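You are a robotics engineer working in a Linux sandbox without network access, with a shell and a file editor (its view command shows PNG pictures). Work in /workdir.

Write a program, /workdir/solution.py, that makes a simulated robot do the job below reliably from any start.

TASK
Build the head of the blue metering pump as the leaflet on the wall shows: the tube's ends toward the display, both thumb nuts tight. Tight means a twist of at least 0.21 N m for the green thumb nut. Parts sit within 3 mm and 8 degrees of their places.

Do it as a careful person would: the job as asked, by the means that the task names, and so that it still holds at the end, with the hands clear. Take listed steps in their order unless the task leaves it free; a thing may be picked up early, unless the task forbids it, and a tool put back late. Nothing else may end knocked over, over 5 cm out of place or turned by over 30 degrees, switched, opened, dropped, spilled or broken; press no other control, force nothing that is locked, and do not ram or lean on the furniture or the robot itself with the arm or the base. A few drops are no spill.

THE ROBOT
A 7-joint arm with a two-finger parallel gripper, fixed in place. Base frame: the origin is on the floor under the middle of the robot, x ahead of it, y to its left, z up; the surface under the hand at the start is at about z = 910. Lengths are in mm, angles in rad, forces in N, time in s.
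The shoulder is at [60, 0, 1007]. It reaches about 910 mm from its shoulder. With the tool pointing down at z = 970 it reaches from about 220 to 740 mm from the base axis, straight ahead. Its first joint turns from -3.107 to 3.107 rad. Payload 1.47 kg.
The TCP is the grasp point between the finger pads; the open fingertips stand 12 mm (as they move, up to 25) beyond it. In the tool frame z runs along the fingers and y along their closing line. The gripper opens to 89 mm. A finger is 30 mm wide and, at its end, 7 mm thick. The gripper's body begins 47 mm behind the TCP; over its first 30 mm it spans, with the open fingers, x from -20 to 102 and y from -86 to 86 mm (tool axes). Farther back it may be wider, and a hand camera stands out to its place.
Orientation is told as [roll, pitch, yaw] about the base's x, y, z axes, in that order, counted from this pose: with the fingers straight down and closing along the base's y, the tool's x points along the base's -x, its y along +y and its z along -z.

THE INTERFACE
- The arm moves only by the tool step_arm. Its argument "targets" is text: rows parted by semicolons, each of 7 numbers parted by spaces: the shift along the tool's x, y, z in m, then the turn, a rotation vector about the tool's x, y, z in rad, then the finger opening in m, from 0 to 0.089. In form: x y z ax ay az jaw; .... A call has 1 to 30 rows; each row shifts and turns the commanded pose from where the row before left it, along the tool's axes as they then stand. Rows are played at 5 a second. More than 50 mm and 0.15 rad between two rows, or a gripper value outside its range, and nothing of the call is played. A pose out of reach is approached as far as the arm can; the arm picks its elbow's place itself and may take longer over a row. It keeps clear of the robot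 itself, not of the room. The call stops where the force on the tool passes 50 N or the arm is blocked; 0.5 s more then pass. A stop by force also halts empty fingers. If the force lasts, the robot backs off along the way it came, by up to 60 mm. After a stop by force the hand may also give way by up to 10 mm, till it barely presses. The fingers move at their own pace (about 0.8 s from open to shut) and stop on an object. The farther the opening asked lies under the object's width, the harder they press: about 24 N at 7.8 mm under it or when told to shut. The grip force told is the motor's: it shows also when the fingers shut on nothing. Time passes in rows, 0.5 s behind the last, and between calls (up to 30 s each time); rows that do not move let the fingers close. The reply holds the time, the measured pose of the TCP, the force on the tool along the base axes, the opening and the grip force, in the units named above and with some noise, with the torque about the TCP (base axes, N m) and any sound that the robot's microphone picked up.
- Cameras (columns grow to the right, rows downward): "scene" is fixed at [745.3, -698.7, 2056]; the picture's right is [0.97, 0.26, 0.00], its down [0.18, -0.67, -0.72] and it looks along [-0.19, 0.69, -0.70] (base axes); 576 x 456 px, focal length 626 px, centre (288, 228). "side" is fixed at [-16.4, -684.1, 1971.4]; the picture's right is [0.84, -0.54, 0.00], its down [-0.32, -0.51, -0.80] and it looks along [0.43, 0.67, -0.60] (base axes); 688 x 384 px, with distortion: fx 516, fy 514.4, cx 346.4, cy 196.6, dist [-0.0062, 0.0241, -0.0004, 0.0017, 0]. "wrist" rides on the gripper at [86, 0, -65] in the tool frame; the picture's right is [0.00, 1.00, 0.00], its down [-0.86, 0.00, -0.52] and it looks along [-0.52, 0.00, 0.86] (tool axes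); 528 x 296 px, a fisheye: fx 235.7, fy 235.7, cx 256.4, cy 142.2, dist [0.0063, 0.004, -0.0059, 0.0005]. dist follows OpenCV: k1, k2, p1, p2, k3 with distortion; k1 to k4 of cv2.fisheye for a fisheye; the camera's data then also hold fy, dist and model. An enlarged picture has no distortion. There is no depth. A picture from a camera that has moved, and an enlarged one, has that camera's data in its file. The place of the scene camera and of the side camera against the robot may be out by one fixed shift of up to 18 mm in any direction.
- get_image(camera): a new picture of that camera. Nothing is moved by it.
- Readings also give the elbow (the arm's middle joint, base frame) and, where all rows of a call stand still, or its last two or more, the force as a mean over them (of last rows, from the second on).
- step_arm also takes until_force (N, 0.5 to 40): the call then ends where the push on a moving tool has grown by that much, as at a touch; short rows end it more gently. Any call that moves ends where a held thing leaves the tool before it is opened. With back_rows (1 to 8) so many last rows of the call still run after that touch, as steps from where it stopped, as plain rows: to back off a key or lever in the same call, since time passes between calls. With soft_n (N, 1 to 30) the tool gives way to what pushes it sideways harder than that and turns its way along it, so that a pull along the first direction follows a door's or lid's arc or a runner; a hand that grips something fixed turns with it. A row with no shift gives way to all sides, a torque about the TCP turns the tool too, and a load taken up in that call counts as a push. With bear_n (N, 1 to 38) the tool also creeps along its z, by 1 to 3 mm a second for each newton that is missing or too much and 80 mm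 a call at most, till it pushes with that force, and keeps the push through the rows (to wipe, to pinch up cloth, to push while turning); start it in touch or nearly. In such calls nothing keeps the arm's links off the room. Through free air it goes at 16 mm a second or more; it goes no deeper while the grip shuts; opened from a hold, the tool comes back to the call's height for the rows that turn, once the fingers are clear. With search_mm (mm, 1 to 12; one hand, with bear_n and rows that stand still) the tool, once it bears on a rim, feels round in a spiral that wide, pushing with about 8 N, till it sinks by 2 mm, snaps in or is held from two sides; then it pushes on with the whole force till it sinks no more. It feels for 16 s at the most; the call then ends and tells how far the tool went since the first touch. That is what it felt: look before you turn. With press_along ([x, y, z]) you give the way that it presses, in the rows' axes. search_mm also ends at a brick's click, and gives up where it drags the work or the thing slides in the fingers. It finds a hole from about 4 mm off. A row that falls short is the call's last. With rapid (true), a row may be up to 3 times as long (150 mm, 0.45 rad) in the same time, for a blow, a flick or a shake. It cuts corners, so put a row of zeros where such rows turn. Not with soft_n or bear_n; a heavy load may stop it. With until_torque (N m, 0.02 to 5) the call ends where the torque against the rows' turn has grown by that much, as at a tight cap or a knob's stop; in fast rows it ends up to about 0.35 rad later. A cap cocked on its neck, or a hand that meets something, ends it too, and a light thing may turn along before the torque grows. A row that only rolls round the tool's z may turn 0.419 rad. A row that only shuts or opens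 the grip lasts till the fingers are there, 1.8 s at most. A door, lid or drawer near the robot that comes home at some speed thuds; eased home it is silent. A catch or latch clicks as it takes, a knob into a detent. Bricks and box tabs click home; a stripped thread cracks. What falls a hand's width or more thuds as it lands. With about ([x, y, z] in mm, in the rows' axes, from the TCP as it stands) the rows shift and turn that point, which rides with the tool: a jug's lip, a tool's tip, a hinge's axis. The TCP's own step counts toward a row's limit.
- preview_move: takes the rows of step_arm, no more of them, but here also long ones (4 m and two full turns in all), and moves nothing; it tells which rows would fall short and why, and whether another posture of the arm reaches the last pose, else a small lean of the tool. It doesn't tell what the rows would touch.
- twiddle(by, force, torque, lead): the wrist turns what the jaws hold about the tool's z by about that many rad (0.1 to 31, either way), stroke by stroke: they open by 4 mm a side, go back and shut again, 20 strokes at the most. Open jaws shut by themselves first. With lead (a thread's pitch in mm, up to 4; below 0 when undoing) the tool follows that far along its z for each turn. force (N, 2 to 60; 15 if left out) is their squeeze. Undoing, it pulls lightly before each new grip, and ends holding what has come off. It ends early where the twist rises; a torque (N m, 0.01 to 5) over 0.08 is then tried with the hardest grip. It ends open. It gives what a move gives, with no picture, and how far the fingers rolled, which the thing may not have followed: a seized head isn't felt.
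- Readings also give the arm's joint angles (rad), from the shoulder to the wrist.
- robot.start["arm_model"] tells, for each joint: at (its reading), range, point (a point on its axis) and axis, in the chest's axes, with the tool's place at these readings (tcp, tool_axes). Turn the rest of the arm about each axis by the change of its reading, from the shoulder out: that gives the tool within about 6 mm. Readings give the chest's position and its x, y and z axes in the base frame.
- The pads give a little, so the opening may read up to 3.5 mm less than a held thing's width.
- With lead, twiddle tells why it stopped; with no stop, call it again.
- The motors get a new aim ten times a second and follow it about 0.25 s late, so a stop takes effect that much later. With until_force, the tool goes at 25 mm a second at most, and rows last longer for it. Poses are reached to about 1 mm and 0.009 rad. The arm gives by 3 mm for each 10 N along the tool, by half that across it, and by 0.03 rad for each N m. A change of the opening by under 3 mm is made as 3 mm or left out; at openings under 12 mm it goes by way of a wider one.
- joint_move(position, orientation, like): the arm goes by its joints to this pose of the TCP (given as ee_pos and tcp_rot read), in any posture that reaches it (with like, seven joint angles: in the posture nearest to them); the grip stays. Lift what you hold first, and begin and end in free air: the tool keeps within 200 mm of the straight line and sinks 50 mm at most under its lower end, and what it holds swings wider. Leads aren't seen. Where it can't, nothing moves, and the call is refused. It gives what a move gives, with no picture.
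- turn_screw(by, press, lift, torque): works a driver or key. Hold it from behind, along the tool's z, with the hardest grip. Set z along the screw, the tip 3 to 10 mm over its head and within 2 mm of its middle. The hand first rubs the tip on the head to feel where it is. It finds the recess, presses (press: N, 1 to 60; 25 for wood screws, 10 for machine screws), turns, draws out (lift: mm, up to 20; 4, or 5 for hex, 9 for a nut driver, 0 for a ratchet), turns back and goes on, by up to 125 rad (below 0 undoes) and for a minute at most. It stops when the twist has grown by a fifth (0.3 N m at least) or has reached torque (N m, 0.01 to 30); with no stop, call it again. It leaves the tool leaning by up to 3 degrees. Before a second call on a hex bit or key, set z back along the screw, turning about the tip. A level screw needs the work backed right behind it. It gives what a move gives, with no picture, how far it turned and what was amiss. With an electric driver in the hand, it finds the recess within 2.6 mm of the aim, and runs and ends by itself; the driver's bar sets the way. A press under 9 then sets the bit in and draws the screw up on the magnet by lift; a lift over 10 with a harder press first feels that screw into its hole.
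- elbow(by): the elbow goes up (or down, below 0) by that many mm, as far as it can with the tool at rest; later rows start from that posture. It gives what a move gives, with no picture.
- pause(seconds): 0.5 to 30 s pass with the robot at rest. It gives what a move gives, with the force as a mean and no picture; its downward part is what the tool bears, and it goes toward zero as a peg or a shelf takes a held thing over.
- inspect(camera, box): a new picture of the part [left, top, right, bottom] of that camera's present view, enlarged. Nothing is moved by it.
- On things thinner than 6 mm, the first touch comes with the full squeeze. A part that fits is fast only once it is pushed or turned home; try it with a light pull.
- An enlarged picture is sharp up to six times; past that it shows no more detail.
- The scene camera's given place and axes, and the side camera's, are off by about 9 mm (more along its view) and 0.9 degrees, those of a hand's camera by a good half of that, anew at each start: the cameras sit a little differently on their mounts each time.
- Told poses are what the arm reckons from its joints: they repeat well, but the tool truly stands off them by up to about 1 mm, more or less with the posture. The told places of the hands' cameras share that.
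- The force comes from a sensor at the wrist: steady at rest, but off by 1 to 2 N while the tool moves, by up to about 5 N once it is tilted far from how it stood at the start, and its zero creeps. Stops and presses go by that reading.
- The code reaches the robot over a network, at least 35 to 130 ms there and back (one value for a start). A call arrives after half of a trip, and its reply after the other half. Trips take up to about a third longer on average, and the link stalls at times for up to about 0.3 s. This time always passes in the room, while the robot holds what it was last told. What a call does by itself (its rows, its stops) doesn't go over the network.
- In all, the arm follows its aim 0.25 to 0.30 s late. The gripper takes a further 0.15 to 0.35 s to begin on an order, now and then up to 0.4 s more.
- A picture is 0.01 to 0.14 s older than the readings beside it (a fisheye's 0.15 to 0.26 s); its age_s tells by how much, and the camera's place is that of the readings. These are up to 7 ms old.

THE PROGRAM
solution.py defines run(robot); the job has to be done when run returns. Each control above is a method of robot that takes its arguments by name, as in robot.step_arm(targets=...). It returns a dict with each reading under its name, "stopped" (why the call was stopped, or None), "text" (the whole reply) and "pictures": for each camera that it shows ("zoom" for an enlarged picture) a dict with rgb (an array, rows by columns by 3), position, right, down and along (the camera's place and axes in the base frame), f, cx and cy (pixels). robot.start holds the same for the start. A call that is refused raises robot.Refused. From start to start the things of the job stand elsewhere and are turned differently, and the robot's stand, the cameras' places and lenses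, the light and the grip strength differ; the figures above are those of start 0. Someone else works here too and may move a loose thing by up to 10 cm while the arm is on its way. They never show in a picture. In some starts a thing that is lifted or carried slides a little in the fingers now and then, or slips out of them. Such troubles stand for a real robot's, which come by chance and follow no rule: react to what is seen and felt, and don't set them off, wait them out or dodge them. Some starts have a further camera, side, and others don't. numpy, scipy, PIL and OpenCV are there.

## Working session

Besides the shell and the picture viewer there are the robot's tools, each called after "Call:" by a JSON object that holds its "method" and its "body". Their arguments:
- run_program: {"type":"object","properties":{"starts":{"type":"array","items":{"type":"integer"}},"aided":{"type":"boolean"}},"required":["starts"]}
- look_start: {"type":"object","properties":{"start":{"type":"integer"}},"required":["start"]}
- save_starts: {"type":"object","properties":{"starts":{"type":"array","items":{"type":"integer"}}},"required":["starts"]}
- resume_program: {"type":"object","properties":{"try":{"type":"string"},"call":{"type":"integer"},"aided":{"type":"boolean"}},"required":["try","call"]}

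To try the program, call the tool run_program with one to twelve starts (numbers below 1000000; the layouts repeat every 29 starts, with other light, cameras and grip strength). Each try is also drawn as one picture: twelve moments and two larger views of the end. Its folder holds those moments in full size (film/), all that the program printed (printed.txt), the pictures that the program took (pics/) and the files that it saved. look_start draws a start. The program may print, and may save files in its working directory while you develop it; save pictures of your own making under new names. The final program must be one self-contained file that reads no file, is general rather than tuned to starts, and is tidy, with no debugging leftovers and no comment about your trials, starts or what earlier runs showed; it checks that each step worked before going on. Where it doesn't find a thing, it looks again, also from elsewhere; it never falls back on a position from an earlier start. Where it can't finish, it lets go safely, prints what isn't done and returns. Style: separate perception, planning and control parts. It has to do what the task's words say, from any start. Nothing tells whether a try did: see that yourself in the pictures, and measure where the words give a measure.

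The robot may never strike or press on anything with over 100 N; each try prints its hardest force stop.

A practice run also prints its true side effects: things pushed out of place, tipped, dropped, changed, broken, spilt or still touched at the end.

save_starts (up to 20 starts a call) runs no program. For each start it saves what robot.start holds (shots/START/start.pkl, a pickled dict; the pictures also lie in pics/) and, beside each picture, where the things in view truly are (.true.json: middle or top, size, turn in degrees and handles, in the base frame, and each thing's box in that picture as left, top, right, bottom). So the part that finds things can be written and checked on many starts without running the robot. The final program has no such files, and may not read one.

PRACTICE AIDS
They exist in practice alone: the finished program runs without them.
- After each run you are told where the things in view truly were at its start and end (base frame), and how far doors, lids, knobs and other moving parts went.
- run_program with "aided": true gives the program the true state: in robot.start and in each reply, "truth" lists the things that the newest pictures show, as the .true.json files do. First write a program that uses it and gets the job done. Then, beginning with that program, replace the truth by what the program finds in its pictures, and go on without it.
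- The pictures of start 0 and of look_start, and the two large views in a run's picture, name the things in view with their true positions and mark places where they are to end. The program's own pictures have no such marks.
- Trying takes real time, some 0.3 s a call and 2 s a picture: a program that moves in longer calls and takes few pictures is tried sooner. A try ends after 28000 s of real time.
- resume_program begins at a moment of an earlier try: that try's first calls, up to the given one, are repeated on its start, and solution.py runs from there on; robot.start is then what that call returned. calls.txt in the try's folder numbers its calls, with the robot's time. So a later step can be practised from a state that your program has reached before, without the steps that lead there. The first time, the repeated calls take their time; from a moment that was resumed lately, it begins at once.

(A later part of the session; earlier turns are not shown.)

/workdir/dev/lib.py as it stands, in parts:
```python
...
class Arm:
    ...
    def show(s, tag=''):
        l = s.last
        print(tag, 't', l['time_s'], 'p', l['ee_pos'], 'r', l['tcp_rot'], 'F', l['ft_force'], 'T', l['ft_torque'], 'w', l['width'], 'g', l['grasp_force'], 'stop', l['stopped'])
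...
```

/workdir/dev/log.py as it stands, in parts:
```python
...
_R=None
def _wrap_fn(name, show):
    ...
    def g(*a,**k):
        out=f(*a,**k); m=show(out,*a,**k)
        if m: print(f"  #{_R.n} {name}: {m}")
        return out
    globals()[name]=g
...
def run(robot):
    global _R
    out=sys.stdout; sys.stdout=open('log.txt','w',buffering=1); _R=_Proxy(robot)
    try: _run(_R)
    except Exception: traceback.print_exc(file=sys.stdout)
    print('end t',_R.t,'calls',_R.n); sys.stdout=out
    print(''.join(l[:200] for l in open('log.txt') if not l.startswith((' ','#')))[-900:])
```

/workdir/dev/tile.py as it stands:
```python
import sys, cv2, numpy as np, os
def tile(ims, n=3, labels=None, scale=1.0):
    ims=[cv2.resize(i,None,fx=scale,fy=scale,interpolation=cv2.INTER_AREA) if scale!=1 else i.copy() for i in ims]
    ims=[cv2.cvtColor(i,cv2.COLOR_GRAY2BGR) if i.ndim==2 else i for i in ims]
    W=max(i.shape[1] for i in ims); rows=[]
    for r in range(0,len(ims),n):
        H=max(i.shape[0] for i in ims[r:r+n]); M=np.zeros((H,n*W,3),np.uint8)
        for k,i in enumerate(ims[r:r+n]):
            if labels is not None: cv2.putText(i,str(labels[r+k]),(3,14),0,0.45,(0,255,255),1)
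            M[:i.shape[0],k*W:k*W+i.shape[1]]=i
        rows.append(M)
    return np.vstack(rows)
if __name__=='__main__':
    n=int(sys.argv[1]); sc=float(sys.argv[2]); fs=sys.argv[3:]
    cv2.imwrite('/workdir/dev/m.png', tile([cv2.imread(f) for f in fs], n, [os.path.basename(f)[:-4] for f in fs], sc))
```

Call:
{"method": "run_program", "body": {"starts": [1,2,3,4]}}

```text
start 1: the program ran to its end; ended at 240 s after 159 calls; force stops 0; side effects: pump cassette is still touched; picture: runs/022_start1/film.png
truly, at the start (base frame, mm): yellow pump rotor middle [146.0, 487.0, 924.0], turned 25.0 degrees; pump roller middle [253.0, 541.0, 919.0], turned -35.0 degrees; pump roller middle [355.0, 319.0, 919.0], turned -131.0 degrees; pump roller middle [502.0, 267.0, 919.0], turned -103.0 degrees; pump roller middle [338.0, 257.0, 919.0], turned 52.0 degrees; red tube cassette middle [240.0, 334.0, 925.0], turned -130.0 degrees; clear pump cover middle [272.0, 666.0, 931.0], turned -65.0 degrees; green thumb nut middle [470.0, 196.0, 918.0], turned 86.0 degrees; green thumb nut middle [402.0, 560.0, 918.0], turned -25.0 degrees; metering pump middle [350.0, 449.0, 971.0], turned -45.0 degrees
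truly, at the end (base frame, mm): yellow pump rotor middle [350.0, 449.0, 992.0], turned 135.0 degrees; pump roller middle [334.0, 433.0, 997.0], turned -43.0 degrees; pump roller middle [335.0, 465.0, 997.0], turned -125.0 degrees; pump roller middle [365.0, 465.0, 997.0], turned -27.0 degrees; pump roller middle [366.0, 434.0, 997.0], turned 152.0 degrees; red tube cassette middle [352.0, 450.0, 1065.0], turned -46.0 degrees; clear pump cover middle [272.0, 666.0, 931.0], turned -65.0 degrees; green thumb nut middle [470.0, 196.0, 918.0], turned 86.0 degrees; green thumb nut middle [402.0, 560.0, 918.0], turned -25.0 degrees; metering pump middle [350.0, 449.0, 971.0], turned -45.0 degrees; medium measuring cylinder middle [544.0, 587.0, 1010.0], turned -45.0 degrees; dirty beaker middle [615.0, 276.0, 946.0], turned 15.0 degrees; kitchen scale tare button middle [388.0, 692.0, 929.0], slid to -0.0 (shut 0.0, open 2.0); cover rest middle [272.0, 666.0, 919.0], turned -65.0 degrees; top wide drawer middle [316.0, 422.0, 752.0], slid to 0.0 (shut 0.0, open 420.0); reagent bottle cap middle [665.0, 679.0, 1040.0], turned -53.0 degrees
truly, parts that move: kitchen scale tare button slides from 0 (shut) to 2 (open) mm: -0 at the start, -0 to -0 on the way, -0 at the end; top wide drawer slides from 0 (shut) to 420 (open) mm: 0 at the start, 0 to 0 on the way, 0 at the end; middle wide drawer slides from 0 (shut) to 420 (open) mm: 0 at the start, 0 to 0 on the way, 0 at the end
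solution.py:478: RuntimeWarning: Mean of empty slice.
  if view.sees(apply(pose, outline[:, :3])).mean() < 0.2:
  ret = ret.dtype.type(ret / rcount)
rotor: it is not where it should be; looking again
Traceback (most recent call last):
cv2.error: OpenCV(4.12.0) /io/opencv/modules/imgproc/src/imgwarp.cpp:1703: error: (-215:Assertion failed) !_map1.empty() in function 'remap'

end t 239.8 calls 159

start 2: the program ran to its end; ended at 353 s after 242 calls; force stops 0; side effects: none; picture: runs/022_start2/film.png
truly, at the start (base frame, mm): yellow pump rotor middle [9.0, 507.0, 924.0], turned 171.0 degrees; pump roller middle [435.0, 364.0, 919.0], turned -136.0 degrees; pump roller middle [143.0, 499.0, 919.0], turned -78.0 degrees; pump roller middle [258.0, 418.0, 919.0], turned -86.0 degrees; pump roller middle [175.0, 322.0, 919.0], turned 44.0 degrees; red tube cassette middle [66.0, 671.0, 925.0], turned -144.0 degrees; clear pump cover middle [192.0, 752.0, 931.0], turned -72.0 degrees; green thumb nut middle [246.0, 291.0, 918.0], turned -48.0 degrees; green thumb nut middle [139.0, 430.0, 918.0], turned 96.0 degrees; dirty beaker middle [509.0, 382.0, 946.0], turned 15.0 degrees; metering pump middle [244.0, 555.0, 971.0], turned -45.0 degrees
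truly, at the end (base frame, mm): yellow pump rotor middle [244.0, 555.0, 992.0], turned -135.0 degrees; pump roller middle [435.0, 364.0, 919.0], turned -136.0 degrees; pump roller middle [143.0, 499.0, 919.0], turned -78.0 degrees; pump roller middle [258.0, 418.0, 919.0], turned -86.0 degrees; pump roller middle [175.0, 322.0, 919.0], turned 44.0 degrees; red tube cassette middle [66.0, 671.0, 925.0], turned -144.0 degrees; clear pump cover middle [192.0, 752.0, 931.0], turned -72.0 degrees; green thumb nut middle [246.0, 291.0, 918.0], turned -48.0 degrees; green thumb nut middle [139.0, 430.0, 918.0], turned 96.0 degrees; metering pump middle [244.0, 555.0, 971.0], turned -45.0 degrees; medium measuring cylinder middle [438.0, 693.0, 1010.0], turned -45.0 degrees; cover rest middle [192.0, 752.0, 919.0], turned -72.0 degrees; dirty beaker middle [509.0, 382.0, 946.0], turned 15.0 degrees; kitchen scale tare button middle [282.0, 798.0, 929.0], slid to -0.0 (shut 0.0, open 2.0)
truly, parts that move: kitchen scale tare button slides from 0 (shut) to 2 (open) mm: -0 at the start, -0 to -0 on the way, -0 at the end
rotor: stopped in row 12: the force on the tool changed by as much as was asked; the commanded pose now lies on the row's line, as far along as the tool got; looking again
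rotor: it is not where it should be; looking again
rotor: none was found on the bench; looking again
rotor: none was found on the bench; looking again
rotor: none was found on the bench; looking again
rotor: none was found on the bench; looking again
Not finished: gave up on the rotor.
end t 352.5 calls 242

start 3: the program ran to its end; ended at 549 s after 369 calls; force stops 0; side effects: none; picture: runs/022_start3/film.png
truly, at the start (base frame, mm): yellow pump rotor middle [418.0, 147.0, 924.0], turned -87.0 degrees; pump roller middle [397.0, 350.0, 919.0], turned 157.0 degrees; pump roller middle [522.0, 140.0, 919.0], turned -159.0 degrees; pump roller middle [395.0, 50.0, 919.0], turned -176.0 degrees; pump roller middle [475.0, 381.0, 919.0], turned 134.0 degrees; red tube cassette middle [448.0, 482.0, 925.0], turned -28.0 degrees; clear pump cover middle [593.0, 453.0, 931.0], turned -97.0 degrees; green thumb nut middle [678.0, 117.0, 918.0], turned 9.0 degrees; green thumb nut middle [584.0, 155.0, 918.0], turned 141.0 degrees; dirty beaker middle [580.0, -40.0, 946.0], turned -30.0 degrees
truly, at the end (base frame, mm): yellow pump rotor middle [515.0, 270.0, 992.0], turned 89.0 degrees; pump roller middle [537.0, 269.0, 997.0], turned 71.0 degrees; pump roller middle [515.0, 248.0, 997.0], turned 15.0 degrees; pump roller middle [516.0, 292.0, 997.0], turned -83.0 degrees; pump roller middle [494.0, 270.0, 997.0], turned 105.0 degrees; red tube cassette middle [516.0, 270.0, 993.0], turned -90.0 degrees; clear pump cover middle [516.0, 269.0, 1011.0], turned -90.0 degrees; green thumb nut middle [678.0, 117.0, 918.0], turned 9.0 degrees; green thumb nut middle [585.0, 155.0, 918.0], turned 141.0 degrees; medium measuring cylinder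 middle [750.0, 230.0, 1010.0], turned -90.0 degrees; metering pump middle [515.0, 270.0, 971.0], turned -90.0 degrees; dirty beaker middle [580.0, -40.0, 946.0], turned -30.0 degrees; reagent bottle cap middle [900.0, 210.0, 1040.0], turned -98.0 degrees; red-capped buffer bottle middle [900.0, 210.0, 979.0], turned -98.0 degrees; kitchen scale tare button middle [714.0, 415.0, 929.0], slid to -0.0 (shut 0.0, open 2.0); leaflet middle [945.0, 385.0, 1285.0], turned -90.0 degrees
truly, parts that move: kitchen scale tare button slides from 0 (shut) to 2 (open) mm: -0 at the start, -0 to -0 on the way, -0 at the end; top wide drawer slides from 0 (shut) to 420 (open) mm: 0 at the start, 0 to 0 on the way, 0 at the end; middle wide drawer slides from 0 (shut) to 420 (open) mm: 0 at the start, 0 to 0 on the way, 0 at the end
thumb nut: it is not where it should be; looking again
thumb nut: it is not where it should be; looking again
thumb nut: it is not where it should be; looking again
thumb nut: it is not where it should be; looking again
thumb nut: it is not where it should be; looking again
thumb nut: it is not seen in the fingers; looking again
Not finished: gave up on the thumb nut.
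end t 549.1 calls 369

start 4: the program ran to its end; ended at 935 s after 504 calls; force stops 0; side effects: none; picture: runs/022_start4/film.png
truly, at the start (base frame, mm): yellow pump rotor middle [309.0, 296.0, 924.0], turned 25.0 degrees; pump roller middle [289.0, 380.0, 919.0], turned 73.0 degrees; pump roller middle [379.0, 101.0, 919.0], turned 178.0 degrees; pump roller middle [495.0, -9.0, 919.0], turned -100.0 degrees; pump roller middle [366.0, 165.0, 919.0], turned -168.0 degrees; red tube cassette middle [398.0, 442.0, 925.0], turned 94.0 degrees; clear pump cover middle [570.0, 411.0, 931.0], turned -79.0 degrees; green thumb nut middle [584.0, 266.0, 918.0], turned -69.0 degrees; green thumb nut middle [364.0, -50.0, 918.0], turned 111.0 degrees; metering pump middle [465.0, 220.0, 971.0], turned -90.0 degrees; dirty beaker middle [530.0, -90.0, 946.0], turned -30.0 degrees
truly, at the end (base frame, mm): yellow pump rotor middle [465.0, 220.0, 992.0], turned -2.0 degrees; pump roller middle [444.0, 220.0, 997.0], turned 80.0 degrees; pump roller middle [487.0, 219.0, 997.0], turned -16.0 degrees; pump roller middle [466.0, 242.0, 997.0], turned -111.0 degrees; pump roller middle [465.0, 198.0, 997.0], turned -105.0 degrees; red tube cassette middle [466.0, 219.0, 993.0], turned -91.0 degrees; clear pump cover middle [466.0, 220.0, 1011.0], turned 89.0 degrees; green thumb nut middle [464.0, 166.0, 1028.0], turned 175.0 degrees; green thumb nut middle [429.0, 120.0, 924.0], turned 65.0 degrees; metering pump middle [465.0, 219.0, 971.0], turned -91.0 degrees; medium measuring cylinder middle [700.0, 180.0, 1010.0], turned -90.0 degrees; dirty beaker middle [530.0, -90.0, 946.0], turned -30.0 degrees; cover rest middle [570.0,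 411.0, 919.0], turned -79.0 degrees; kitchen scale tare button middle [664.0, 365.0, 929.0], slid to -0.0 (shut 0.0, open 2.0); reagent bottle cap middle [850.0, 160.0, 1040.0], turned -98.0 degrees
truly, parts that move: kitchen scale tare button slides from 0 (shut) to 2 (open) mm: -0 at the start, -0 to -0 on the way, -0 at the end; middle wide drawer slides from 0 (shut) to 420 (open) mm: 0 at the start, 0 to 0 on the way, 0 at the end
roller: stopped in row 8: the held thing left the tool; the commanded pose is now the measured one; looking again
cassette: it has shifted; looking again
thumb nut: it is not where it should be; looking again
thumb nut: the arm fell short; looking again
thumb nut: it is not where it should be; looking again
thumb nut: it does not go on; looking again
thumb nut: it does not go on; looking again
thumb nut: stopped in row 16: the held thing left the tool; the commanded pose is now the measured one; looking again
Not finished: gave up on the thumb nut.
end t 935.4 calls 504
```

```bash
cd /workdir && grep -n "it has shifted\|between the fingers" src/70_job.py; grep -c _recs dev/log.py; echo; for s in 1 2; do echo "=== $s"; cut -c1-215 runs/022_start$s/log.txt | grep -v "plan_transfer\|calibrate\|plan_route" | head -75; done
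```

```text
123:            raise Setback("it has shifted")
0

=== 1
#0 t=0 survey  at [62.2 314.3 1263.3 y-0.0 l-0.0] w=88.9
  scene: pump [350.2 448.8 977.6 y44.9 l0.0] rotor[146.6 487.6 909.6 y26.1 l0.0]; roller[252.9 541.2 909.6 y0.0 l-0.0]; roller[353.6 318.1 909.6 y-0.0 l-0.0]; roller[503.0 267.4 909.6 y-0.0 l0.0]; roller[338.5 257.3
#36 t=36.2 install rotor at [336.6 427.4 1115.4 y-14.0 l-0.0] w=88.9
  #38 locate: rotor r30 off=[-21.67  28.58   0.01] yaw=40.4 agree=0.07
rotor: it is not where it should be; looking again
#38 t=54.4 let_go  at [146.2 487.7 992.1 y-93.8 l0.2] w=65.9
#39 t=56.9 survey  at [146.4 487.5 1210.2 y-93.8 l0.2] w=65.9
  scene: pump [350.2 448.8 978.0 y44.9 l-0.0] rotor[152.3 578.1 910.0 y25.9 l0.0]; roller[253.7 541.9 910.0 y0.0 l0.0]; roller[354.1 318.6 910.0 y0.0 l-0.0]; roller[502.8 267.1 910.0 y0.0 l0.0]; roller[338.4 257.6 9
#75 t=90.7 install rotor at [336.5 427.5 1124.0 y-14.0 l0.1] w=88.9
  #78 locate: rotor r30 off=[ 0.12 -0.02 -0.07] yaw=25.4 agree=0.95
  #81 locate: rotor r8 off=[-0.02 -0.33  0.06] yaw=25.4 agree=0.93
#82 t=117.7 insert  at [152.3 578.5 934.4 y160.3 l0.1] w=53.8
  #84 pose_in_hand: rotor change=[ 0.06 -0.65  0.07 -0.02  0.2  -0.07] agree=0.85
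  #84 plate change=[-0.16  0.05  0.23] 0.00 n=84 agree=1.00
#90 t=132.7 confirm rotor at [350.9 449.3 1036.6 y-90.2 l-0.1] w=62.0
  #91 locate: rotor r8 off=[ 0.26  0.54 -0.26] yaw=44.8 agree=0.60
#91 t=132.7 install roller at [350.9 449.3 1036.6 y-90.2 l-0.1] w=62.0
  #93 locate: roller r30 off=[ 0.87 -0.09  0.05] yaw=-0.0 agree=0.81
  #96 locate: roller r8 off=[ 0.04 -0.09  0.03] yaw=0.0 agree=0.69
#97 t=141.8 insert  at [356.6 315.0 944.4 y-60.0 l8.6] w=18.3
  #99 pose_in_hand: roller change=[-0.62 -0.1  -0.1  -0.    0.08 -0.  ] agree=0.69
  #99 plate change=[ 0.07  0.25 -0.18] 0.06 n=122 agree=0.99
#105 t=154.0 confirm roller at [337.2 462.1 1070.8 y-44.9 l8.4] w=26.9
  #106 locate: roller r8 off=[-0.04  0.21  0.06] yaw=-0.0 agree=0.78
#106 t=154.0 install roller at [337.2 462.1 1070.8 y-44.9 l8.4] w=26.9
  #108 locate: roller r30 off=[-0.4  -0.41  0.06] yaw=-0.0 agree=0.75
  #111 locate: roller r8 off=[0.17 0.18 0.09] yaw=0.0 agree=0.89
#112 t=162.2 insert  at [253.4 541.7 943.7 y-45.0 l-0.2] w=18.7
  #114 pose_in_hand: roller change=[ 1.01  0.2  -0.08  0.    0.21 -0.  ] agree=0.79
  #114 plate change=[ 0.42 -0.1   0.26] 0.04 n=110 agree=1.00
#120 t=174.8 confirm roller at [334.1 434.5 1069.0 y-60.2 l-0.2] w=26.9
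  #121 locate: roller r8 off=[-1.26  0.29  0.05] yaw=-0.0 agree=0.86
#121 t=174.8 install roller at [334.1 434.5 1069.0 y-60.2 l-0.2] w=26.9
  #123 locate: roller r30 off=[ 0.02 -0.56  0.05] yaw=-0.0 agree=0.97
  #126 locate: roller r8 off=[0.16 0.16 0.09] yaw=-0.0 agree=0.86
#127 t=185.2 insert  at [338.3 257.0 944.0 y-149.7 l-0.1] w=18.7
  #129 pose_in_hand: roller change=[-0.62 -0.06 -0.04 -0.    0.02  0.  ] agree=0.83
  #129 plate change=[-0.23  0.16  0.05] -0.00 n=110 agree=1.00
#135 t=199.8 confirm roller at [366.2 433.2 1069.5 y-45.1 l-0.0] w=26.9
  #136 locate: roller r8 off=[-0.52  0.57  0.05] yaw=-0.0 agree=0.88
#136 t=199.8 install roller at [366.2 433.2 1069.5 y-45.1 l-0.0] w=26.9
  #138 locate: roller r30 off=[-0.06 -0.13  0.06] yaw=0.0 agree=0.83
  #141 locate: roller r8 off=[-0.12  0.23  0.05] yaw=-0.0 agree=0.83
#142 t=210.1 insert  at [502.3 266.6 943.7 y-135.1 l0.1] w=18.7
  #144 pose_in_hand: roller change=[-0.36 -0.21 -0.1  -0.01  0.17  0.  ] agree=0.83
  #144 plate change=[ 0.16 -0.18 -0.13] -0.03 n=112 agree=1.00
#150 t=224.0 confirm roller at [365.9 463.7 1068.3 y-60.1 l-0.1] w=27.3
  #151 locate: roller r8 off=[-0.75  0.37  0.05] yaw=-0.0 agree=0.85
#151 t=224.0 install cassette at [365.9 463.7 1068.3 y-60.1 l-0.1] w=27.3
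  #153 locate: cassette r30 off=[-0.06 -0.22 -0.09] yaw=-130.1 agree=1.00
  #156 locate: cassette r8 off=[-0.22 -0.2   0.02] yaw=-130.2 agree=0.99
#157 t=234.8 insert  at [195.9 290.2 946.3 y-129.7 l0.0] w=33.9
  #159 pose_in_hand: cassette change=[-0.06 -0.31 -0.25  0.03 -0.16 -0.42] agree=0.94
Traceback (most recent call last):
  File "solution.py", line 1162, in run
    try: _run(_R)
         ~~~~^^^^
  File "solution.py", line 1104, in run
    assembler.build()
    ~~~~~~~~~~~~~~~^^
  File "solution.py", line 916, in build
    self.persist(self.install, step)
    ~~~~~~~~~~~~^^^^^^^^^^^^^^^^^^^^
  File "solution.py", line 926, in persist
    return action(part)
  File "solution.py", line 1140, in g
    return f(self,*a,**k)
  File "solution.py", line 1002, in install
    self.insert(seat)
    ~~~~~~~~~~~^^^^^^
  File "solution.py", line 1140, in g
    return f(self,*a,**k)
  File "solution.py", line 1054, in insert
    seated = self.line_up(seat)
  File "solution.py", line 1042, in line_up
=== 2
#0 t=0 survey  at [345.2 236.5 1240.1 y0.1 l-0.0] w=88.8
  scene: pump [243.7 555.3 977.7 y45.1 l0.0] rotor[8.6 507.0 909.7 y84.4 l-0.0]; roller[142.0 499.5 909.7 y0.0 l-0.0]; roller[257.4 418.8 909.7 y0.0 l0.0]; roller[435.1 365.7 909.7 y0.0 l-0.0]; roller[174.9 321.5 90
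#36 t=38.1 install rotor at [239.7 531.5 1124.7 y0.1 l-0.1] w=88.8
  #38 locate: rotor r30 off=[ 0.11  0.15 -0.  ] yaw=81.2 agree=0.90
  #40 t=61.0 step_arm {'until_force': 6} STOP=stopped in row 12: the force on the tool changed by as much as was asked; the commanded pose now lies on the row's line, as far along as the tool got [] pos=[9.0, 507.4,
rotor: stopped in row 12: the force on the tool changed by as much as was asked; the commanded pose now lies on the row's line, as far along as the tool got; looking again
#40 t=61.0 let_go  at [9.0 507.4 939.6 y-114.1 l-0.0] w=66.0
#41 t=63.5 survey  at [10.2 507.3 1209.2 y-114.2 l-0.1] w=66.0
  scene: pump [243.5 555.4 978.2 y45.0 l-0.0] rotor[62.7 520.1 910.3 y82.2 l0.0]; roller[142.4 500.2 910.3 y0.0 l0.0]; roller[257.3 419.4 910.2 y0.0 l0.0]; roller[434.4 366.0 910.2 y0.0 l-0.0]; roller[174.1 321.9 91
#77 t=99.7 install rotor at [236.2 530.9 1125.1 y0.4 l-0.0] w=88.8
  #79 locate: rotor r30 off=[-0.04 -0.18 -0.12] yaw=81.7 agree=0.93
  #82 locate: rotor r8 off=[ 0.05 -0.43 -0.02] yaw=81.6 agree=0.84
#83 t=123.8 insert  at [62.7 519.6 934.0 y-113.5 l0.1] w=54.0
  #85 pose_in_hand: rotor change=[-0.18 -0.01 -0.1  -0.07  0.11  0.03] agree=0.77
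  #85 plate change=[-0.04  0.21  0.27] 0.08 n=83 agree=1.00
#91 t=137.7 confirm rotor at [243.9 555.5 1036.3 y-60.1 l-0.1] w=61.7
  #92 locate: rotor r8 off=[ 0.33  0.28 -0.17] yaw=45.0 agree=0.48
rotor: it is not where it should be; looking again
#92 t=137.7 let_go  at [243.9 555.5 1036.3 y-60.1 l-0.1] w=61.7
#93 t=140.2 survey  at [225.7 498.5 1210.0 y-60.1 l-0.1] w=61.7
  scene: pump [243.6 555.1 977.8 y45.0 l-0.0] roller[142.5 499.2 909.8 y0.0 l0.0]; roller[257.4 417.4 909.8 y0.0 l0.0]; roller[434.7 364.2 909.8 y-0.0 l0.0]; roller[174.5 320.9 909.8 y0.0 l-0.0]; cassette[66.1 671.4
#129 t=176.9 install rotor at [236.3 531.1 1124.6 y0.5 l-0.1] w=88.8
rotor: none was found on the bench; looking again
#129 t=176.9 let_go  at [236.3 531.1 1124.6 y0.5 l-0.1] w=88.8
#130 t=191.7 survey  at [223.7 493.3 1209.4 y0.5 l-0.1] w=88.8
  scene: pump [243.5 555.3 978.0 y45.0 l0.0] roller[143.2 498.8 910.0 y0.0 l0.0]; roller[256.0 418.6 910.0 y-0.0 l0.0]; roller[434.6 365.8 910.0 y0.0 l-0.0]; roller[174.7 322.8 910.0 y0.0 l0.0]; cassette[65.9 672.1 
#166 t=230.2 install rotor at [235.3 531.2 1124.2 y0.5 l0.1] w=88.8
rotor: none was found on the bench; looking again
#166 t=230.2 let_go  at [235.3 531.2 1124.2 y0.5 l0.1] w=88.8
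#167 t=245.7 survey  at [223.2 492.9 1210.0 y0.5 l0.1] w=88.8
  scene: pump [243.5 555.3 977.7 y45.0 l-0.0] roller[142.0 499.4 909.7 y0.0 l-0.0]; roller[257.5 418.7 909.7 y0.0 l0.0]; roller[434.5 364.1 909.7 y-0.0 l-0.0]; roller[174.3 321.5 909.7 y-0.0 l-0.0]; cassette[65.9 67
#203 t=284.3 install rotor at [235.6 532.1 1125.0 y0.7 l-0.0] w=88.8
rotor: none was found on the bench; looking again
#203 t=284.3 let_go  at [235.6 532.1 1125.0 y0.7 l-0.0] w=88.8
#204 t=298.9 survey  at [222.9 494.3 1209.8 y0.6 l-0.0] w=88.8
  scene: pump [243.5 555.1 977.8 y45.1 l0.0] roller[142.2 499.0 909.8 y0.0 l-0.0]; roller[256.5 418.7 909.8 y0.0 l-0.0]; roller[433.2 364.8 909.8 y-0.0 l-0.0]; roller[174.5 322.5 909.8 y0.0 l0.0]; cassette[65.7 672.
#240 t=337.6 install rotor at [235.0 531.2 1123.9 y0.4 l0.1] w=88.8
rotor: none was found on the bench; looking again
#240 t=337.6 let_go  at [235.0 531.2 1123.9 y0.4 l0.1] w=88.8
Not finished: gave up on the rotor.
#241 t=351.3 let_go  at [225.6 502.3 1210.0 y0.4 l0.1] w=88.8
end t 352.5 calls 242
```

```bash
cd /workdir && echo "=== 3"; cut -c1-235 runs/022_start3/log.txt | grep  "locate\|pose_in\|plate\|STOP\|again" | grep -v "roller r30\|roller r8"; echo "=== 4"; cut -c1-300 runs/022_start4/log.txt | grep -v "plan_route\|calibrate" | sed -n '/held thing/,+4p' | head -8;  cut -c1-280 runs/022_start4/log.txt | grep -v "plan_route\|calibrate" | sed -n '/install thumb/,$p' | sed 's/; the commanded pose[^[]*//' | head -90
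```

```text
=== 3
  #39 locate: rotor r30 off=[ 1.31 -0.64 -0.19] yaw=3.3 agree=0.85
  #42 locate: rotor r8 off=[-0.32 -0.03 -0.17] yaw=3.3 agree=0.75
  #46 pose_in_hand: rotor change=[-0.77  0.84 -0.02 -0.04  0.05  0.06] agree=0.78
  #46 plate change=[ 0.43  0.47 -0.28] 0.08 n=84 agree=1.00
  #53 locate: rotor r8 off=[-0.5  -0.25 -0.15] yaw=-0.1 agree=0.66
  #61 pose_in_hand: roller change=[ 0.16  0.77 -0.04  0.03  0.08 -0.  ] agree=0.77
  #61 plate change=[-0.06 -0.33  0.22] -0.00 n=112 agree=0.99
  #77 pose_in_hand: roller change=[ 0.01  0.75  0.    0.03 -0.02 -0.  ] agree=0.67
  #77 plate change=[ 0.18  0.17 -0.24] -0.01 n=112 agree=1.00
  #92 pose_in_hand: roller change=[-0.26  0.85 -0.17  0.01  0.29 -0.  ] agree=0.80
  #92 plate change=[ 0.12 -0.36  0.05] -0.09 n=110 agree=0.99
  #107 pose_in_hand: roller change=[-0.73  0.55 -0.03  0.02  0.01 -0.  ] agree=0.59
  #107 plate change=[-0.25  0.54  0.07] 0.07 n=122 agree=0.99
  #116 locate: cassette r30 off=[-0.16 -0.09 -0.26] yaw=-27.9 agree=0.99
  #119 locate: cassette r8 off=[-0.52 -1.12 -0.07] yaw=-27.0 agree=0.96
  #122 pose_in_hand: cassette change=[ 0.33  0.51 -0.04 -0.    0.15  0.04] agree=0.68
  #122 plate change=[-0.59 -0.8  -0.  ] -0.03 n=59 agree=1.00
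  #126 t=202.7 step_arm {'until_force': 4} STOP=stopped in row 15: the force on the tool changed by as much as was asked; the commanded pose now lies on the row's line, as far along as the tool got [] pos=[511.4, 206.0, 1044.6] w=34.0 
  #127 t=207.0 step_arm {'bear_n': 6, 'search_mm': 4} STOP=stopped in row 2: it sank and bears again, or is held from two sides; the commanded pose is now the measured one [] pos=[510.8, 205.2, 1039.1] w=34.0 F=[0.7, -0.1, 0.5] []
  #128 t=208.4 step_arm {'until_force': 4} STOP=stopped in row 4: the force on the tool changed by as much as was asked; the commanded pose now lies on the row's line, as far along as the tool got [] pos=[510.8, 205.2, 1039.1] w=34.0 F
  #129 t=215.7 step_arm {'bear_n': 6, 'search_mm': 4} STOP=stopped in row 2: it sank and bears again, or is held from two sides; the commanded pose is now the measured one [] pos=[510.6, 206.1, 1014.6] w=34.0 F=[-0.3, -0.2, 0.3] []
  #133 locate: cassette r8 off=[-0.31 -0.12 -0.33] yaw=-90.2 agree=0.88
  #136 locate: cover r30 off=[ 1.02  0.45 -0.24] yaw=83.5 agree=1.00
  #139 locate: cover r8 off=[ 0.03  0.18 -0.56] yaw=83.5 agree=0.97
  #142 pose_in_hand: cover change=[-0.28  0.6  -0.43  0.02 -0.13 -0.19] agree=0.80
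  #142 plate change=[ 0.31 -0.   -0.  ] -0.10 n=34 agree=1.00
  #149 locate: cover r8 off=[0.53 0.58 0.01] yaw=90.0 agree=0.68
  #151 locate: thumb nut r30 off=[ 0.57  0.85 -0.01] yaw=-0.0 agree=0.64
  #154 locate: thumb nut r8 off=[-0.38  0.59  0.  ] yaw=0.0 agree=0.53
thumb nut: it is not where it should be; looking again
  #193 locate: thumb nut r30 off=[ 0.09  0.31 -0.02] yaw=-0.0 agree=0.54
thumb nut: it is not where it should be; looking again
  #232 locate: thumb nut r30 off=[-1.04 -0.79 -0.01] yaw=-0.0 agree=0.61
  #235 locate: thumb nut r8 off=[0.25 1.12 0.01] yaw=0.0 agree=0.47
thumb nut: it is not where it should be; looking again
  #274 locate: thumb nut r30 off=[ 0.02  0.15 -0.  ] yaw=0.0 agree=0.71
  #277 locate: thumb nut r8 off=[ 0.94  0.31 -0.04] yaw=-0.0 agree=0.53
thumb nut: it is not where it should be; looking again
  #316 locate: thumb nut r30 off=[-0.03  0.69 -0.02] yaw=-0.0 agree=0.65
  #319 locate: thumb nut r8 off=[ 0.89  0.75 -0.03] yaw=-0.0 agree=0.53
thumb nut: it is not where it should be; looking again
  #358 locate: thumb nut r30 off=[-0.5  -0.07 -0.01] yaw=-0.0 agree=0.67
  #361 locate: thumb nut r8 off=[0.75 0.93 0.  ] yaw=-0.0 agree=0.60
  #364 pose_in_hand: thumb nut change=[-0.41  0.14 -0.02 -0.   -0.04 -0.01] agree=0.44
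thumb nut: it is not seen in the fingers; looking again
=== 4
  #58 t=87.9 step_arm {} STOP=stopped in row 8: the held thing left the tool; the commanded pose is now the measured one ['heard: thud'] pos=[399.0, 177.1, 1081.8] w=9.6 F=[-0.9, -0.6, -0.1] []
roller: stopped in row 8: the held thing left the tool; the commanded pose is now the measured one; looking again
#58 t=87.9 let_go  at [399.0 177.1 1081.8 y-140.5 l16.9] w=9.6
#60 t=91.2 survey  at [398.8 176.8 1209.9 y-140.5 l17.0] w=26.4
  scene: pump [465.6 219.7 976.6 y-0.0 l-0.0] roller[289.0 380.1 908.6 y0.0 l0.0]; roller[228.5 129.1 908.7 y-0.0 l0.0]; roller[379.7 100.7 908.6 y-0.0 l0.0]; roller[495.2 -9.6 908.6 y-0.0 l0.0]; cassette[398.9 442.4 908.7 y94.2 l-0.0]; cover[570.7 410.9 926.8 y100.6 l-0.0]; thumb nut[584.6 266.9 90
  #501 t=931.1 step_arm {} STOP=stopped in row 16: the held thing left the tool; the commanded pose is now the measured one ['heard: thud'] pos=[456.4, 148.7, 1082.0] w=18.0 F=[0.4, 0.1, 0.2] []
thumb nut: stopped in row 16: the held thing left the tool; the commanded pose is now the measured one; looking again
#501 t=931.1 let_go  at [456.4 148.7 1082.0 y-168.2 l0.2] w=18.0
#239 t=387.4 install thumb nut at [466.1 221.3 1072.4 y-90.5 l-0.1] w=63.9
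  #239 plan_transfer: hand=[584.5 266.9 938.1 y180.0 l-0.0] wind=-0.47 head=209 room=15.0 seat=[466.1 167.0 1042.2 y-149.8 l-0.0]
  #241 locate: thumb nut r30 off=[-0.3  -0.71 -0.06] yaw=-0.0 agree=0.69
  #244 locate: thumb nut r8 off=[ 0.3   0.12 -0.01] yaw=0.0 agree=0.54
thumb nut: it is not where it should be; looking again
#244 t=396.7 let_go  at [584.1 266.3 937.0 y180.0 l-0.3] w=39.9
#245 t=399.7 survey  at [529.5 239.1 1209.5 y-179.9 l-0.3] w=39.9
  scene: pump [465.6 219.7 976.9 y-0.1 l-0.0] thumb nut[584.5 266.4 908.9 y-0.0 l-0.0]; thumb nut[364.3 -49.4 908.9 y0.0 l0.0] 12992
#281 t=435.4 install thumb nut at [444.0 207.5 1122.9 y-42.9 l0.2] w=88.8
  #281 plan_transfer: hand=[584.5 266.4 938.1 y180.0 l0.0] wind=-0.47 head=209 room=15.0 seat=[465.5 166.7 1042.1 y-150.1 l0.0]
  #283 locate: thumb nut r30 off=[ 0.14  0.51 -0.03] yaw=0.0 agree=0.62
  #286 locate: thumb nut r8 off=[ 0.04 -0.52 -0.01] yaw=-0.0 agree=0.60
#287 t=460.4 insert  at [585.3 267.3 938.4 y-179.8 l0.1] w=27.6
  #289 pose_in_hand: thumb nut change=[ 1.2   0.27 -0.01  0.    0.06 -0.  ] agree=0.76
  #289 plate change=[ 0.63  0.   -0.  ] 0.16 n=34 agree=1.00
  #293 t=470.3 step_arm {'until_force': 4} STOP=stopped in row 8: the force on the tool changed by as much as was asked[] pos=[467.4, 167.5, 1058.3] w=27.6 F=[0.3, -0.5, 0.2] []
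  #294 t=488.4 step_arm {'bear_n': 6, 'search_mm': 4} STOP=None [] pos=[465.1, 166.6, 1047.3] w=27.3 F=[9.6, -7.6, 5.4] []
thumb nut: the arm fell short; looking again
#297 t=492.3 let_go  at [460.1 172.6 1078.3 y-147.5 l-0.3] w=36.0
#298 t=494.1 survey  at [460.1 172.1 1210.6 y-147.5 l-0.1] w=36.0
  scene: pump [465.1 219.1 977.0 y-0.7 l-0.0] thumb nut[364.9 -49.4 909.0 y-0.0 l0.0] 12736
#334 t=530.0 install thumb nut at [443.2 206.7 1122.8 y-42.5 l-0.1] w=88.8
  #334 plan_transfer: hand=[364.9 -49.4 938.2 y165.0 l-0.0] wind=-0.10 head=420 room=15.0 seat=[464.4 166.1 1042.2 y-165.7 l0.0]
  #336 locate: thumb nut r30 off=[-0.28 -0.78  0.04] yaw=0.0 agree=0.60
  #339 locate: thumb nut r8 off=[ 0.02  0.31 -0.04] yaw=0.0 agree=0.53
thumb nut: it is not where it should be; looking again
#339 t=554.2 let_go  at [365.5 -50.6 938.5 y165.1 l0.0] w=39.6
#340 t=556.8 survey  at [365.2 -49.9 1210.1 y165.1 l0.0] w=39.6
  scene: pump [465.2 219.0 976.9 y-0.7 l-0.0] thumb nut[364.8 -49.7 908.9 y-0.0 l0.0] 12879
#376 t=593.2 install thumb nut at [443.1 206.9 1123.2 y-42.4 l0.2] w=88.5
  #376 plan_transfer: hand=[364.8 -49.7 938.1 y165.0 l-0.0] wind=-0.10 head=420 room=15.0 seat=[464.5 166.0 1042.1 y-165.7 l0.0]
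  #378 locate: thumb nut r30 off=[-0.12 -0.62  0.07] yaw=0.0 agree=0.64
  #381 locate: thumb nut r8 off=[0.13 0.   0.04] yaw=-0.0 agree=0.61
#382 t=619.6 insert  at [365.1 -50.3 938.2 y165.3 l-0.1] w=27.6
  #384 pose_in_hand: thumb nut change=[ 1.47  0.13 -0.12 -0.01  0.21 -0.  ] agree=0.87
  #384 plate change=[-0.03 -0.24  0.  ] 0.21 n=35 agree=1.00
  #388 t=629.2 step_arm {'until_force': 4} STOP=stopped in row 4: the force on the tool changed by as much as was asked[] pos=[465.4, 166.0, 1063.9] w=27.6 F=[0.0, -0.3, 0.8] []
  #389 t=646.5 step_arm {'bear_n': 6, 'search_mm': 4} STOP=None [] pos=[465.0, 166.5, 1061.8] w=27.3 F=[1.8, -1.4, 6.2] []
  #390 t=647.7 step_arm {'until_force': 4} STOP=stopped in row 3: the force on the tool changed by as much as was asked[] pos=[464.1, 166.8, 1061.9] w=27.3 F=[0.2, -0.2, 0.4] []
  #391 t=665.0 step_arm {'bear_n': 6, 'search_mm': 4} STOP=None [] pos=[463.0, 166.1, 1061.7] w=27.3 F=[1.2, -2.7, 6.3] []
  #392 t=666.4 step_arm {'until_force': 4} STOP=stopped in row 4: the force on the tool changed by as much as was asked[] pos=[462.5, 167.5, 1061.6] w=27.3 F=[0.4, -0.3, 0.3] []
  #393 t=683.6 step_arm {'bear_n': 6, 'search_mm': 4} STOP=None [] pos=[461.7, 166.5, 1061.3] w=27.3 F=[1.6, -2.5, 6.3] []
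  #394 t=684.9 step_arm {'until_force': 4} STOP=stopped in row 4: the force on the tool changed by as much as was asked[] pos=[461.1, 167.8, 1061.4] w=27.3 F=[0.4, -0.4, 0.7] []
  #395 t=702.2 step_arm {'bear_n': 6, 'search_mm': 4} STOP=None [] pos=[460.2, 166.8, 1061.2] w=27.3 F=[2.3, -0.9, 6.0] []
thumb nut: it does not go on; looking again
#395 t=702.2 let_go  at [460.2 166.8 1061.2 y-165.9 l0.2] w=27.3
#399 t=712.7 survey  at [363.5 -49.7 1209.8 y165.4 l-0.6] w=36.0
  scene: pump [465.4 218.8 977.4 y-0.7 l-0.0] thumb nut[362.9 -50.1 909.4 y0.0 l0.0] 12251
#435 t=749.0 install thumb nut at [443.0 206.2 1123.3 y-42.6 l0.1] w=88.8
  #435 plan_transfer: hand=[362.9 -50.1 938.6 y165.0 l-0.0] wind=-0.10 head=421 room=15.0 seat=[464.7 165.8 1042.6 y-165.7 l0.0]
  #437 locate: thumb nut r30 off=[-0.46 -0.87  0.03] yaw=-0.0 agree=0.64
  #440 locate: thumb nut r8 off=[0.46 0.05 0.07] yaw=-0.0 agree=0.72
#441 t=773.5 insert  at [362.5 -51.2 938.9 y165.0 l-0.1] w=26.7
  #443 pose_in_hand: thumb nut change=[ 0.96  0.57 -0.1   0.01  0.23 -0.  ] agree=0.89
  #443 plate change=[ 0.38  0.07 -0.  ] 0.16 n=35 agree=1.00
  #447 t=783.1 step_arm {'until_force': 4} STOP=stopped in row 3: the force on the tool changed by as much as was asked[] pos=[466.4, 166.5, 1064.6] w=26.7 F=[-0.4, -0.4, 0.6] []
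  #448 t=800.3 step_arm {'bear_n': 6, 'search_mm': 4} STOP=None [] pos=[465.9, 165.4, 1064.6] w=26.7 F=[0.1, -0.8, 5.3] []
  #449 t=801.5 step_arm {'until_force': 4} STOP=stopped in row 3: the force on the tool changed by as much as was asked[] pos=[465.7, 165.4, 1064.6] w=26.7 F=[-0.3, 0.0, 0.4] []
  #450 t=818.8 step_arm {'bear_n': 6, 'search_mm': 4} STOP=None [] pos=[464.5, 165.3, 1064.3] w=26.7 F=[1.5, -1.4, 6.2] []
  #451 t=820.2 step_arm {'until_force': 4} STOP=stopped in row 4: the force on the tool changed by as much as was asked[] pos=[463.4, 165.9, 1064.3] w=26.7 F=[-0.3, 0.1, 0.1] []
  #452 t=837.4 step_arm {'bear_n': 6, 'search_mm': 4} STOP=None [] pos=[463.5, 164.1, 1064.2] w=26.7 F=[1.9, -1.3, 6.0] []
  #453 t=838.8 step_arm {'until_force': 4} STOP=stopped in row 4: the force on the tool changed by as much as was asked[] pos=[462.5, 164.6, 1064.1] w=26.7 F=[-0.1, 0.4, 0.0] []
  #454 t=856.0 step_arm {'bear_n': 6, 'search_mm': 4} STOP=None [] pos=[462.0, 163.2, 1064.0] w=26.7 F=[1.3, -2.5, 6.4] []
thumb nut: it does not go on; looking again
#454 t=856.0 let_go  at [462.0 163.2 1064.0 y-166.0 l0.1] w=26.7
#458 t=866.6 survey  at [363.7 -50.2 1209.2 y165.1 l-0.2] w=36.3
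  scene: pump [465.4 218.8 976.8 y-0.7 l0.0] thumb nut[363.1 -50.4 908.8 y0.0 l0.0] 12366
#494 t=903.1 install thumb nut at [443.3 206.2 1123.1 y-42.6 l-0.0] w=88.8
  #494 plan_transfer: hand=[363.1 -50.4 938.0 y165.0 l-0.0] wind=-0.10 head=421 room=15.0 seat=[464.7 165.8 1042.0 y-165.7 l-0.0]
  #496 locate: thumb nut r30 off=[-0.64 -1.3   0.02] yaw=-0.0 agree=0.74
  #499 locate: thumb nut r8 off=[0.32 0.02 0.03] yaw=-0.0 agree=0.61
#500 t=927.2 insert  at [362.9 -51.9 937.8 y165.0 l-0.1] w=26.7
  #501 t=931.1 step_arm {} STOP=stopped in row 16: the held thing left the tool['heard: thud'] pos=[456.4, 148.7, 1082.0] w=18.0 F=[0.4, 0.1, 0.2] []
thumb nut: stopped in row 16: the held thing left the tool
#501 t=931.1 let_go  at [456.4 148.7 1082.0 y-168.2 l0.2] w=18.0
Not finished: gave up on the thumb nut.
#503 t=934.1 let_go  at [456.7 148.6 1210.3 y-168.2 l0.3] w=36.0
end t 935.4 calls 504
```

```bash
cd /workdir && python3 - <<'EOF'
def sub(f,a,b):
    s=open(f).read(); assert s.count(a)==1,(f,a,s.count(a)); open(f,'w').write(s.replace(a,b))
s=open('/workdir/dev/log.py').read()
s=s.replace("""        out=f(*a,**k); m=show(out,*a,**k)
""","""        out=f(*a,**k); m=show(out,*a,**k)
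        if m and name in ('locate','pose_in_hand'): _rec(name,a[0],[(x.kind.name,x.pose) if isinstance(x,Part) else x.name if isinstance(x,Kind) else x for x in a[1:]],out)
""").replace("_R=None\n","""_R=None; _recs=[]
def _rec(name,v,args,out):
    _recs.append((_R.n,name,dict(v.__dict__,rgb=cv2.imencode('.png',v.rgb.astype(np.uint8))[1]),args,out))
""").replace("    print('end t'","    pickle.dump(_recs,open('recs.pkl','wb'))\n    print('end t'")
open('/workdir/dev/log.py','w').write(s)
EOF
cat > dev/pic.py <<'EOF'
import glob,sys,cv2,json
def pic_of(run,call):
    """file of the picture taken by that call"""
    calls=[l.split() for l in open(f'/workdir/runs/{run}/calls.txt')]
    fs=sorted(f for f in glob.glob(f'/workdir/runs/{run}/pics/*.png') if not f.split('/')[-1].startswith('000'))
    idx=[int(c[0]) for c in calls if c[3] in ('inspect','get_image')]
    return fs,idx
if __name__=='__main__':
    fs,idx=pic_of(sys.argv[1],0); print(len(fs),len(idx)); print([f.split('/')[-1] for f in fs[:40]]); print(idx[:40])
EOF
python3 dev/pic.py 022_start4; ls -la --time-style=full-iso runs/022_start*/log.txt runs/022_start*/solution.py | cut -c30-; cat runs/022_start4/pics/$(ls runs/022_start4/pics | grep zoom.json | tail -1)
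```

```text
231 231
['001_scene.png', '004_zoom.png', '006_wrist.png', '007_zoom.png', '009_wrist.png', '010_zoom.png', '013_wrist.png', '014_zoom.png', '016_wrist.png', '017_zoom.png', '019_wrist.png', '020_zoom.png', '023_wrist.png', '024_zoom.png', '026_wrist.png', '027_zoom.png', '029_wrist.png', '030_zoom.png', '033_wrist.png', '034_zoom.png', '037_zoom.png', '039_zoom.png', '042_zoom.png', '045_zoom.png', '048_zoom.png', '052_zoom.png', '061_zoom.png', '064_zoom.png', '067_zoom.png', '074_scene.png', '076_zoom.png', '078_wrist.png', '079_zoom.png', '082_wrist.png', '083_zoom.png', '085_wrist.png', '086_zoom.png', '088_wrist.png', '089_zoom.png', '092_wrist.png']
[1, 3, 5, 6, 8, 9, 11, 12, 14, 15, 17, 18, 20, 21, 23, 24, 26, 27, 29, 30, 32, 34, 36, 38, 41, 44, 51, 53, 56, 61, 63, 65, 66, 68, 69, 71, 72, 74, 75, 77]
8 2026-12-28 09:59:35.413410369 +0000 runs/022_start1/log.txt
0 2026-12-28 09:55:14.281499523 +0000 runs/022_start1/solution.py
8 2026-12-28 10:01:33.309518624 +0000 runs/022_start2/log.txt
0 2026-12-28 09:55:14.072030853 +0000 runs/022_start2/solution.py
8 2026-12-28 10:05:32.869425446 +0000 runs/022_start3/log.txt
0 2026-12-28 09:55:13.432037315 +0000 runs/022_start3/solution.py
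0 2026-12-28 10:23:27.650336994 +0000 runs/022_start4/log.txt
0 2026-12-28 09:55:13.858914570 +0000 runs/022_start4/solution.py
{"position": [446.0, -74.5, 1001.7], "right": [-0.2591, -0.9659, 0.0006], "down": [-0.8251, 0.2217, 0.5198], "along": [-0.5021, 0.1341, -0.8543], "f": 968.0, "cx": 222.8, "cy": 10.4, "age_s": 0.195}
```

```bash
cd /workdir && cat > dev/pic.py <<'EOF'
import glob,sys,cv2,json
from tile import tile
def pic_of(run,call):
    calls=[l.split() for l in open(f'/workdir/runs/{run}/calls.txt')]
    fs=sorted((f for f in glob.glob(f'/workdir/runs/{run}/pics/*.png') if not f.split('/')[-1].startswith('000')),key=lambda f:int(f.split('/')[-1].split('_')[0]))
    idx=[int(c[0]) for c in calls if c[3] in ('inspect','get_image')]
    return fs[idx.index(call)]
if __name__=='__main__':
    n,sc=int(sys.argv[1]),float(sys.argv[2]); ims=[];lab=[]
    for a in sys.argv[3:]:
        run,cs=a.split(':')
        for c in cs.split(','): ims.append(cv2.imread(pic_of(run,int(c)))); lab.append(f'{run} #{c}')
    cv2.imwrite('/workdir/dev/m.png',tile(ims,n,lab,sc)); print(ims[0].shape)
EOF
cd dev && python3 pic.py 3 1.0 022_start4:241,244,289 022_start3:235,364 021_start0:75
```

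```text
(528, 528, 3)
```

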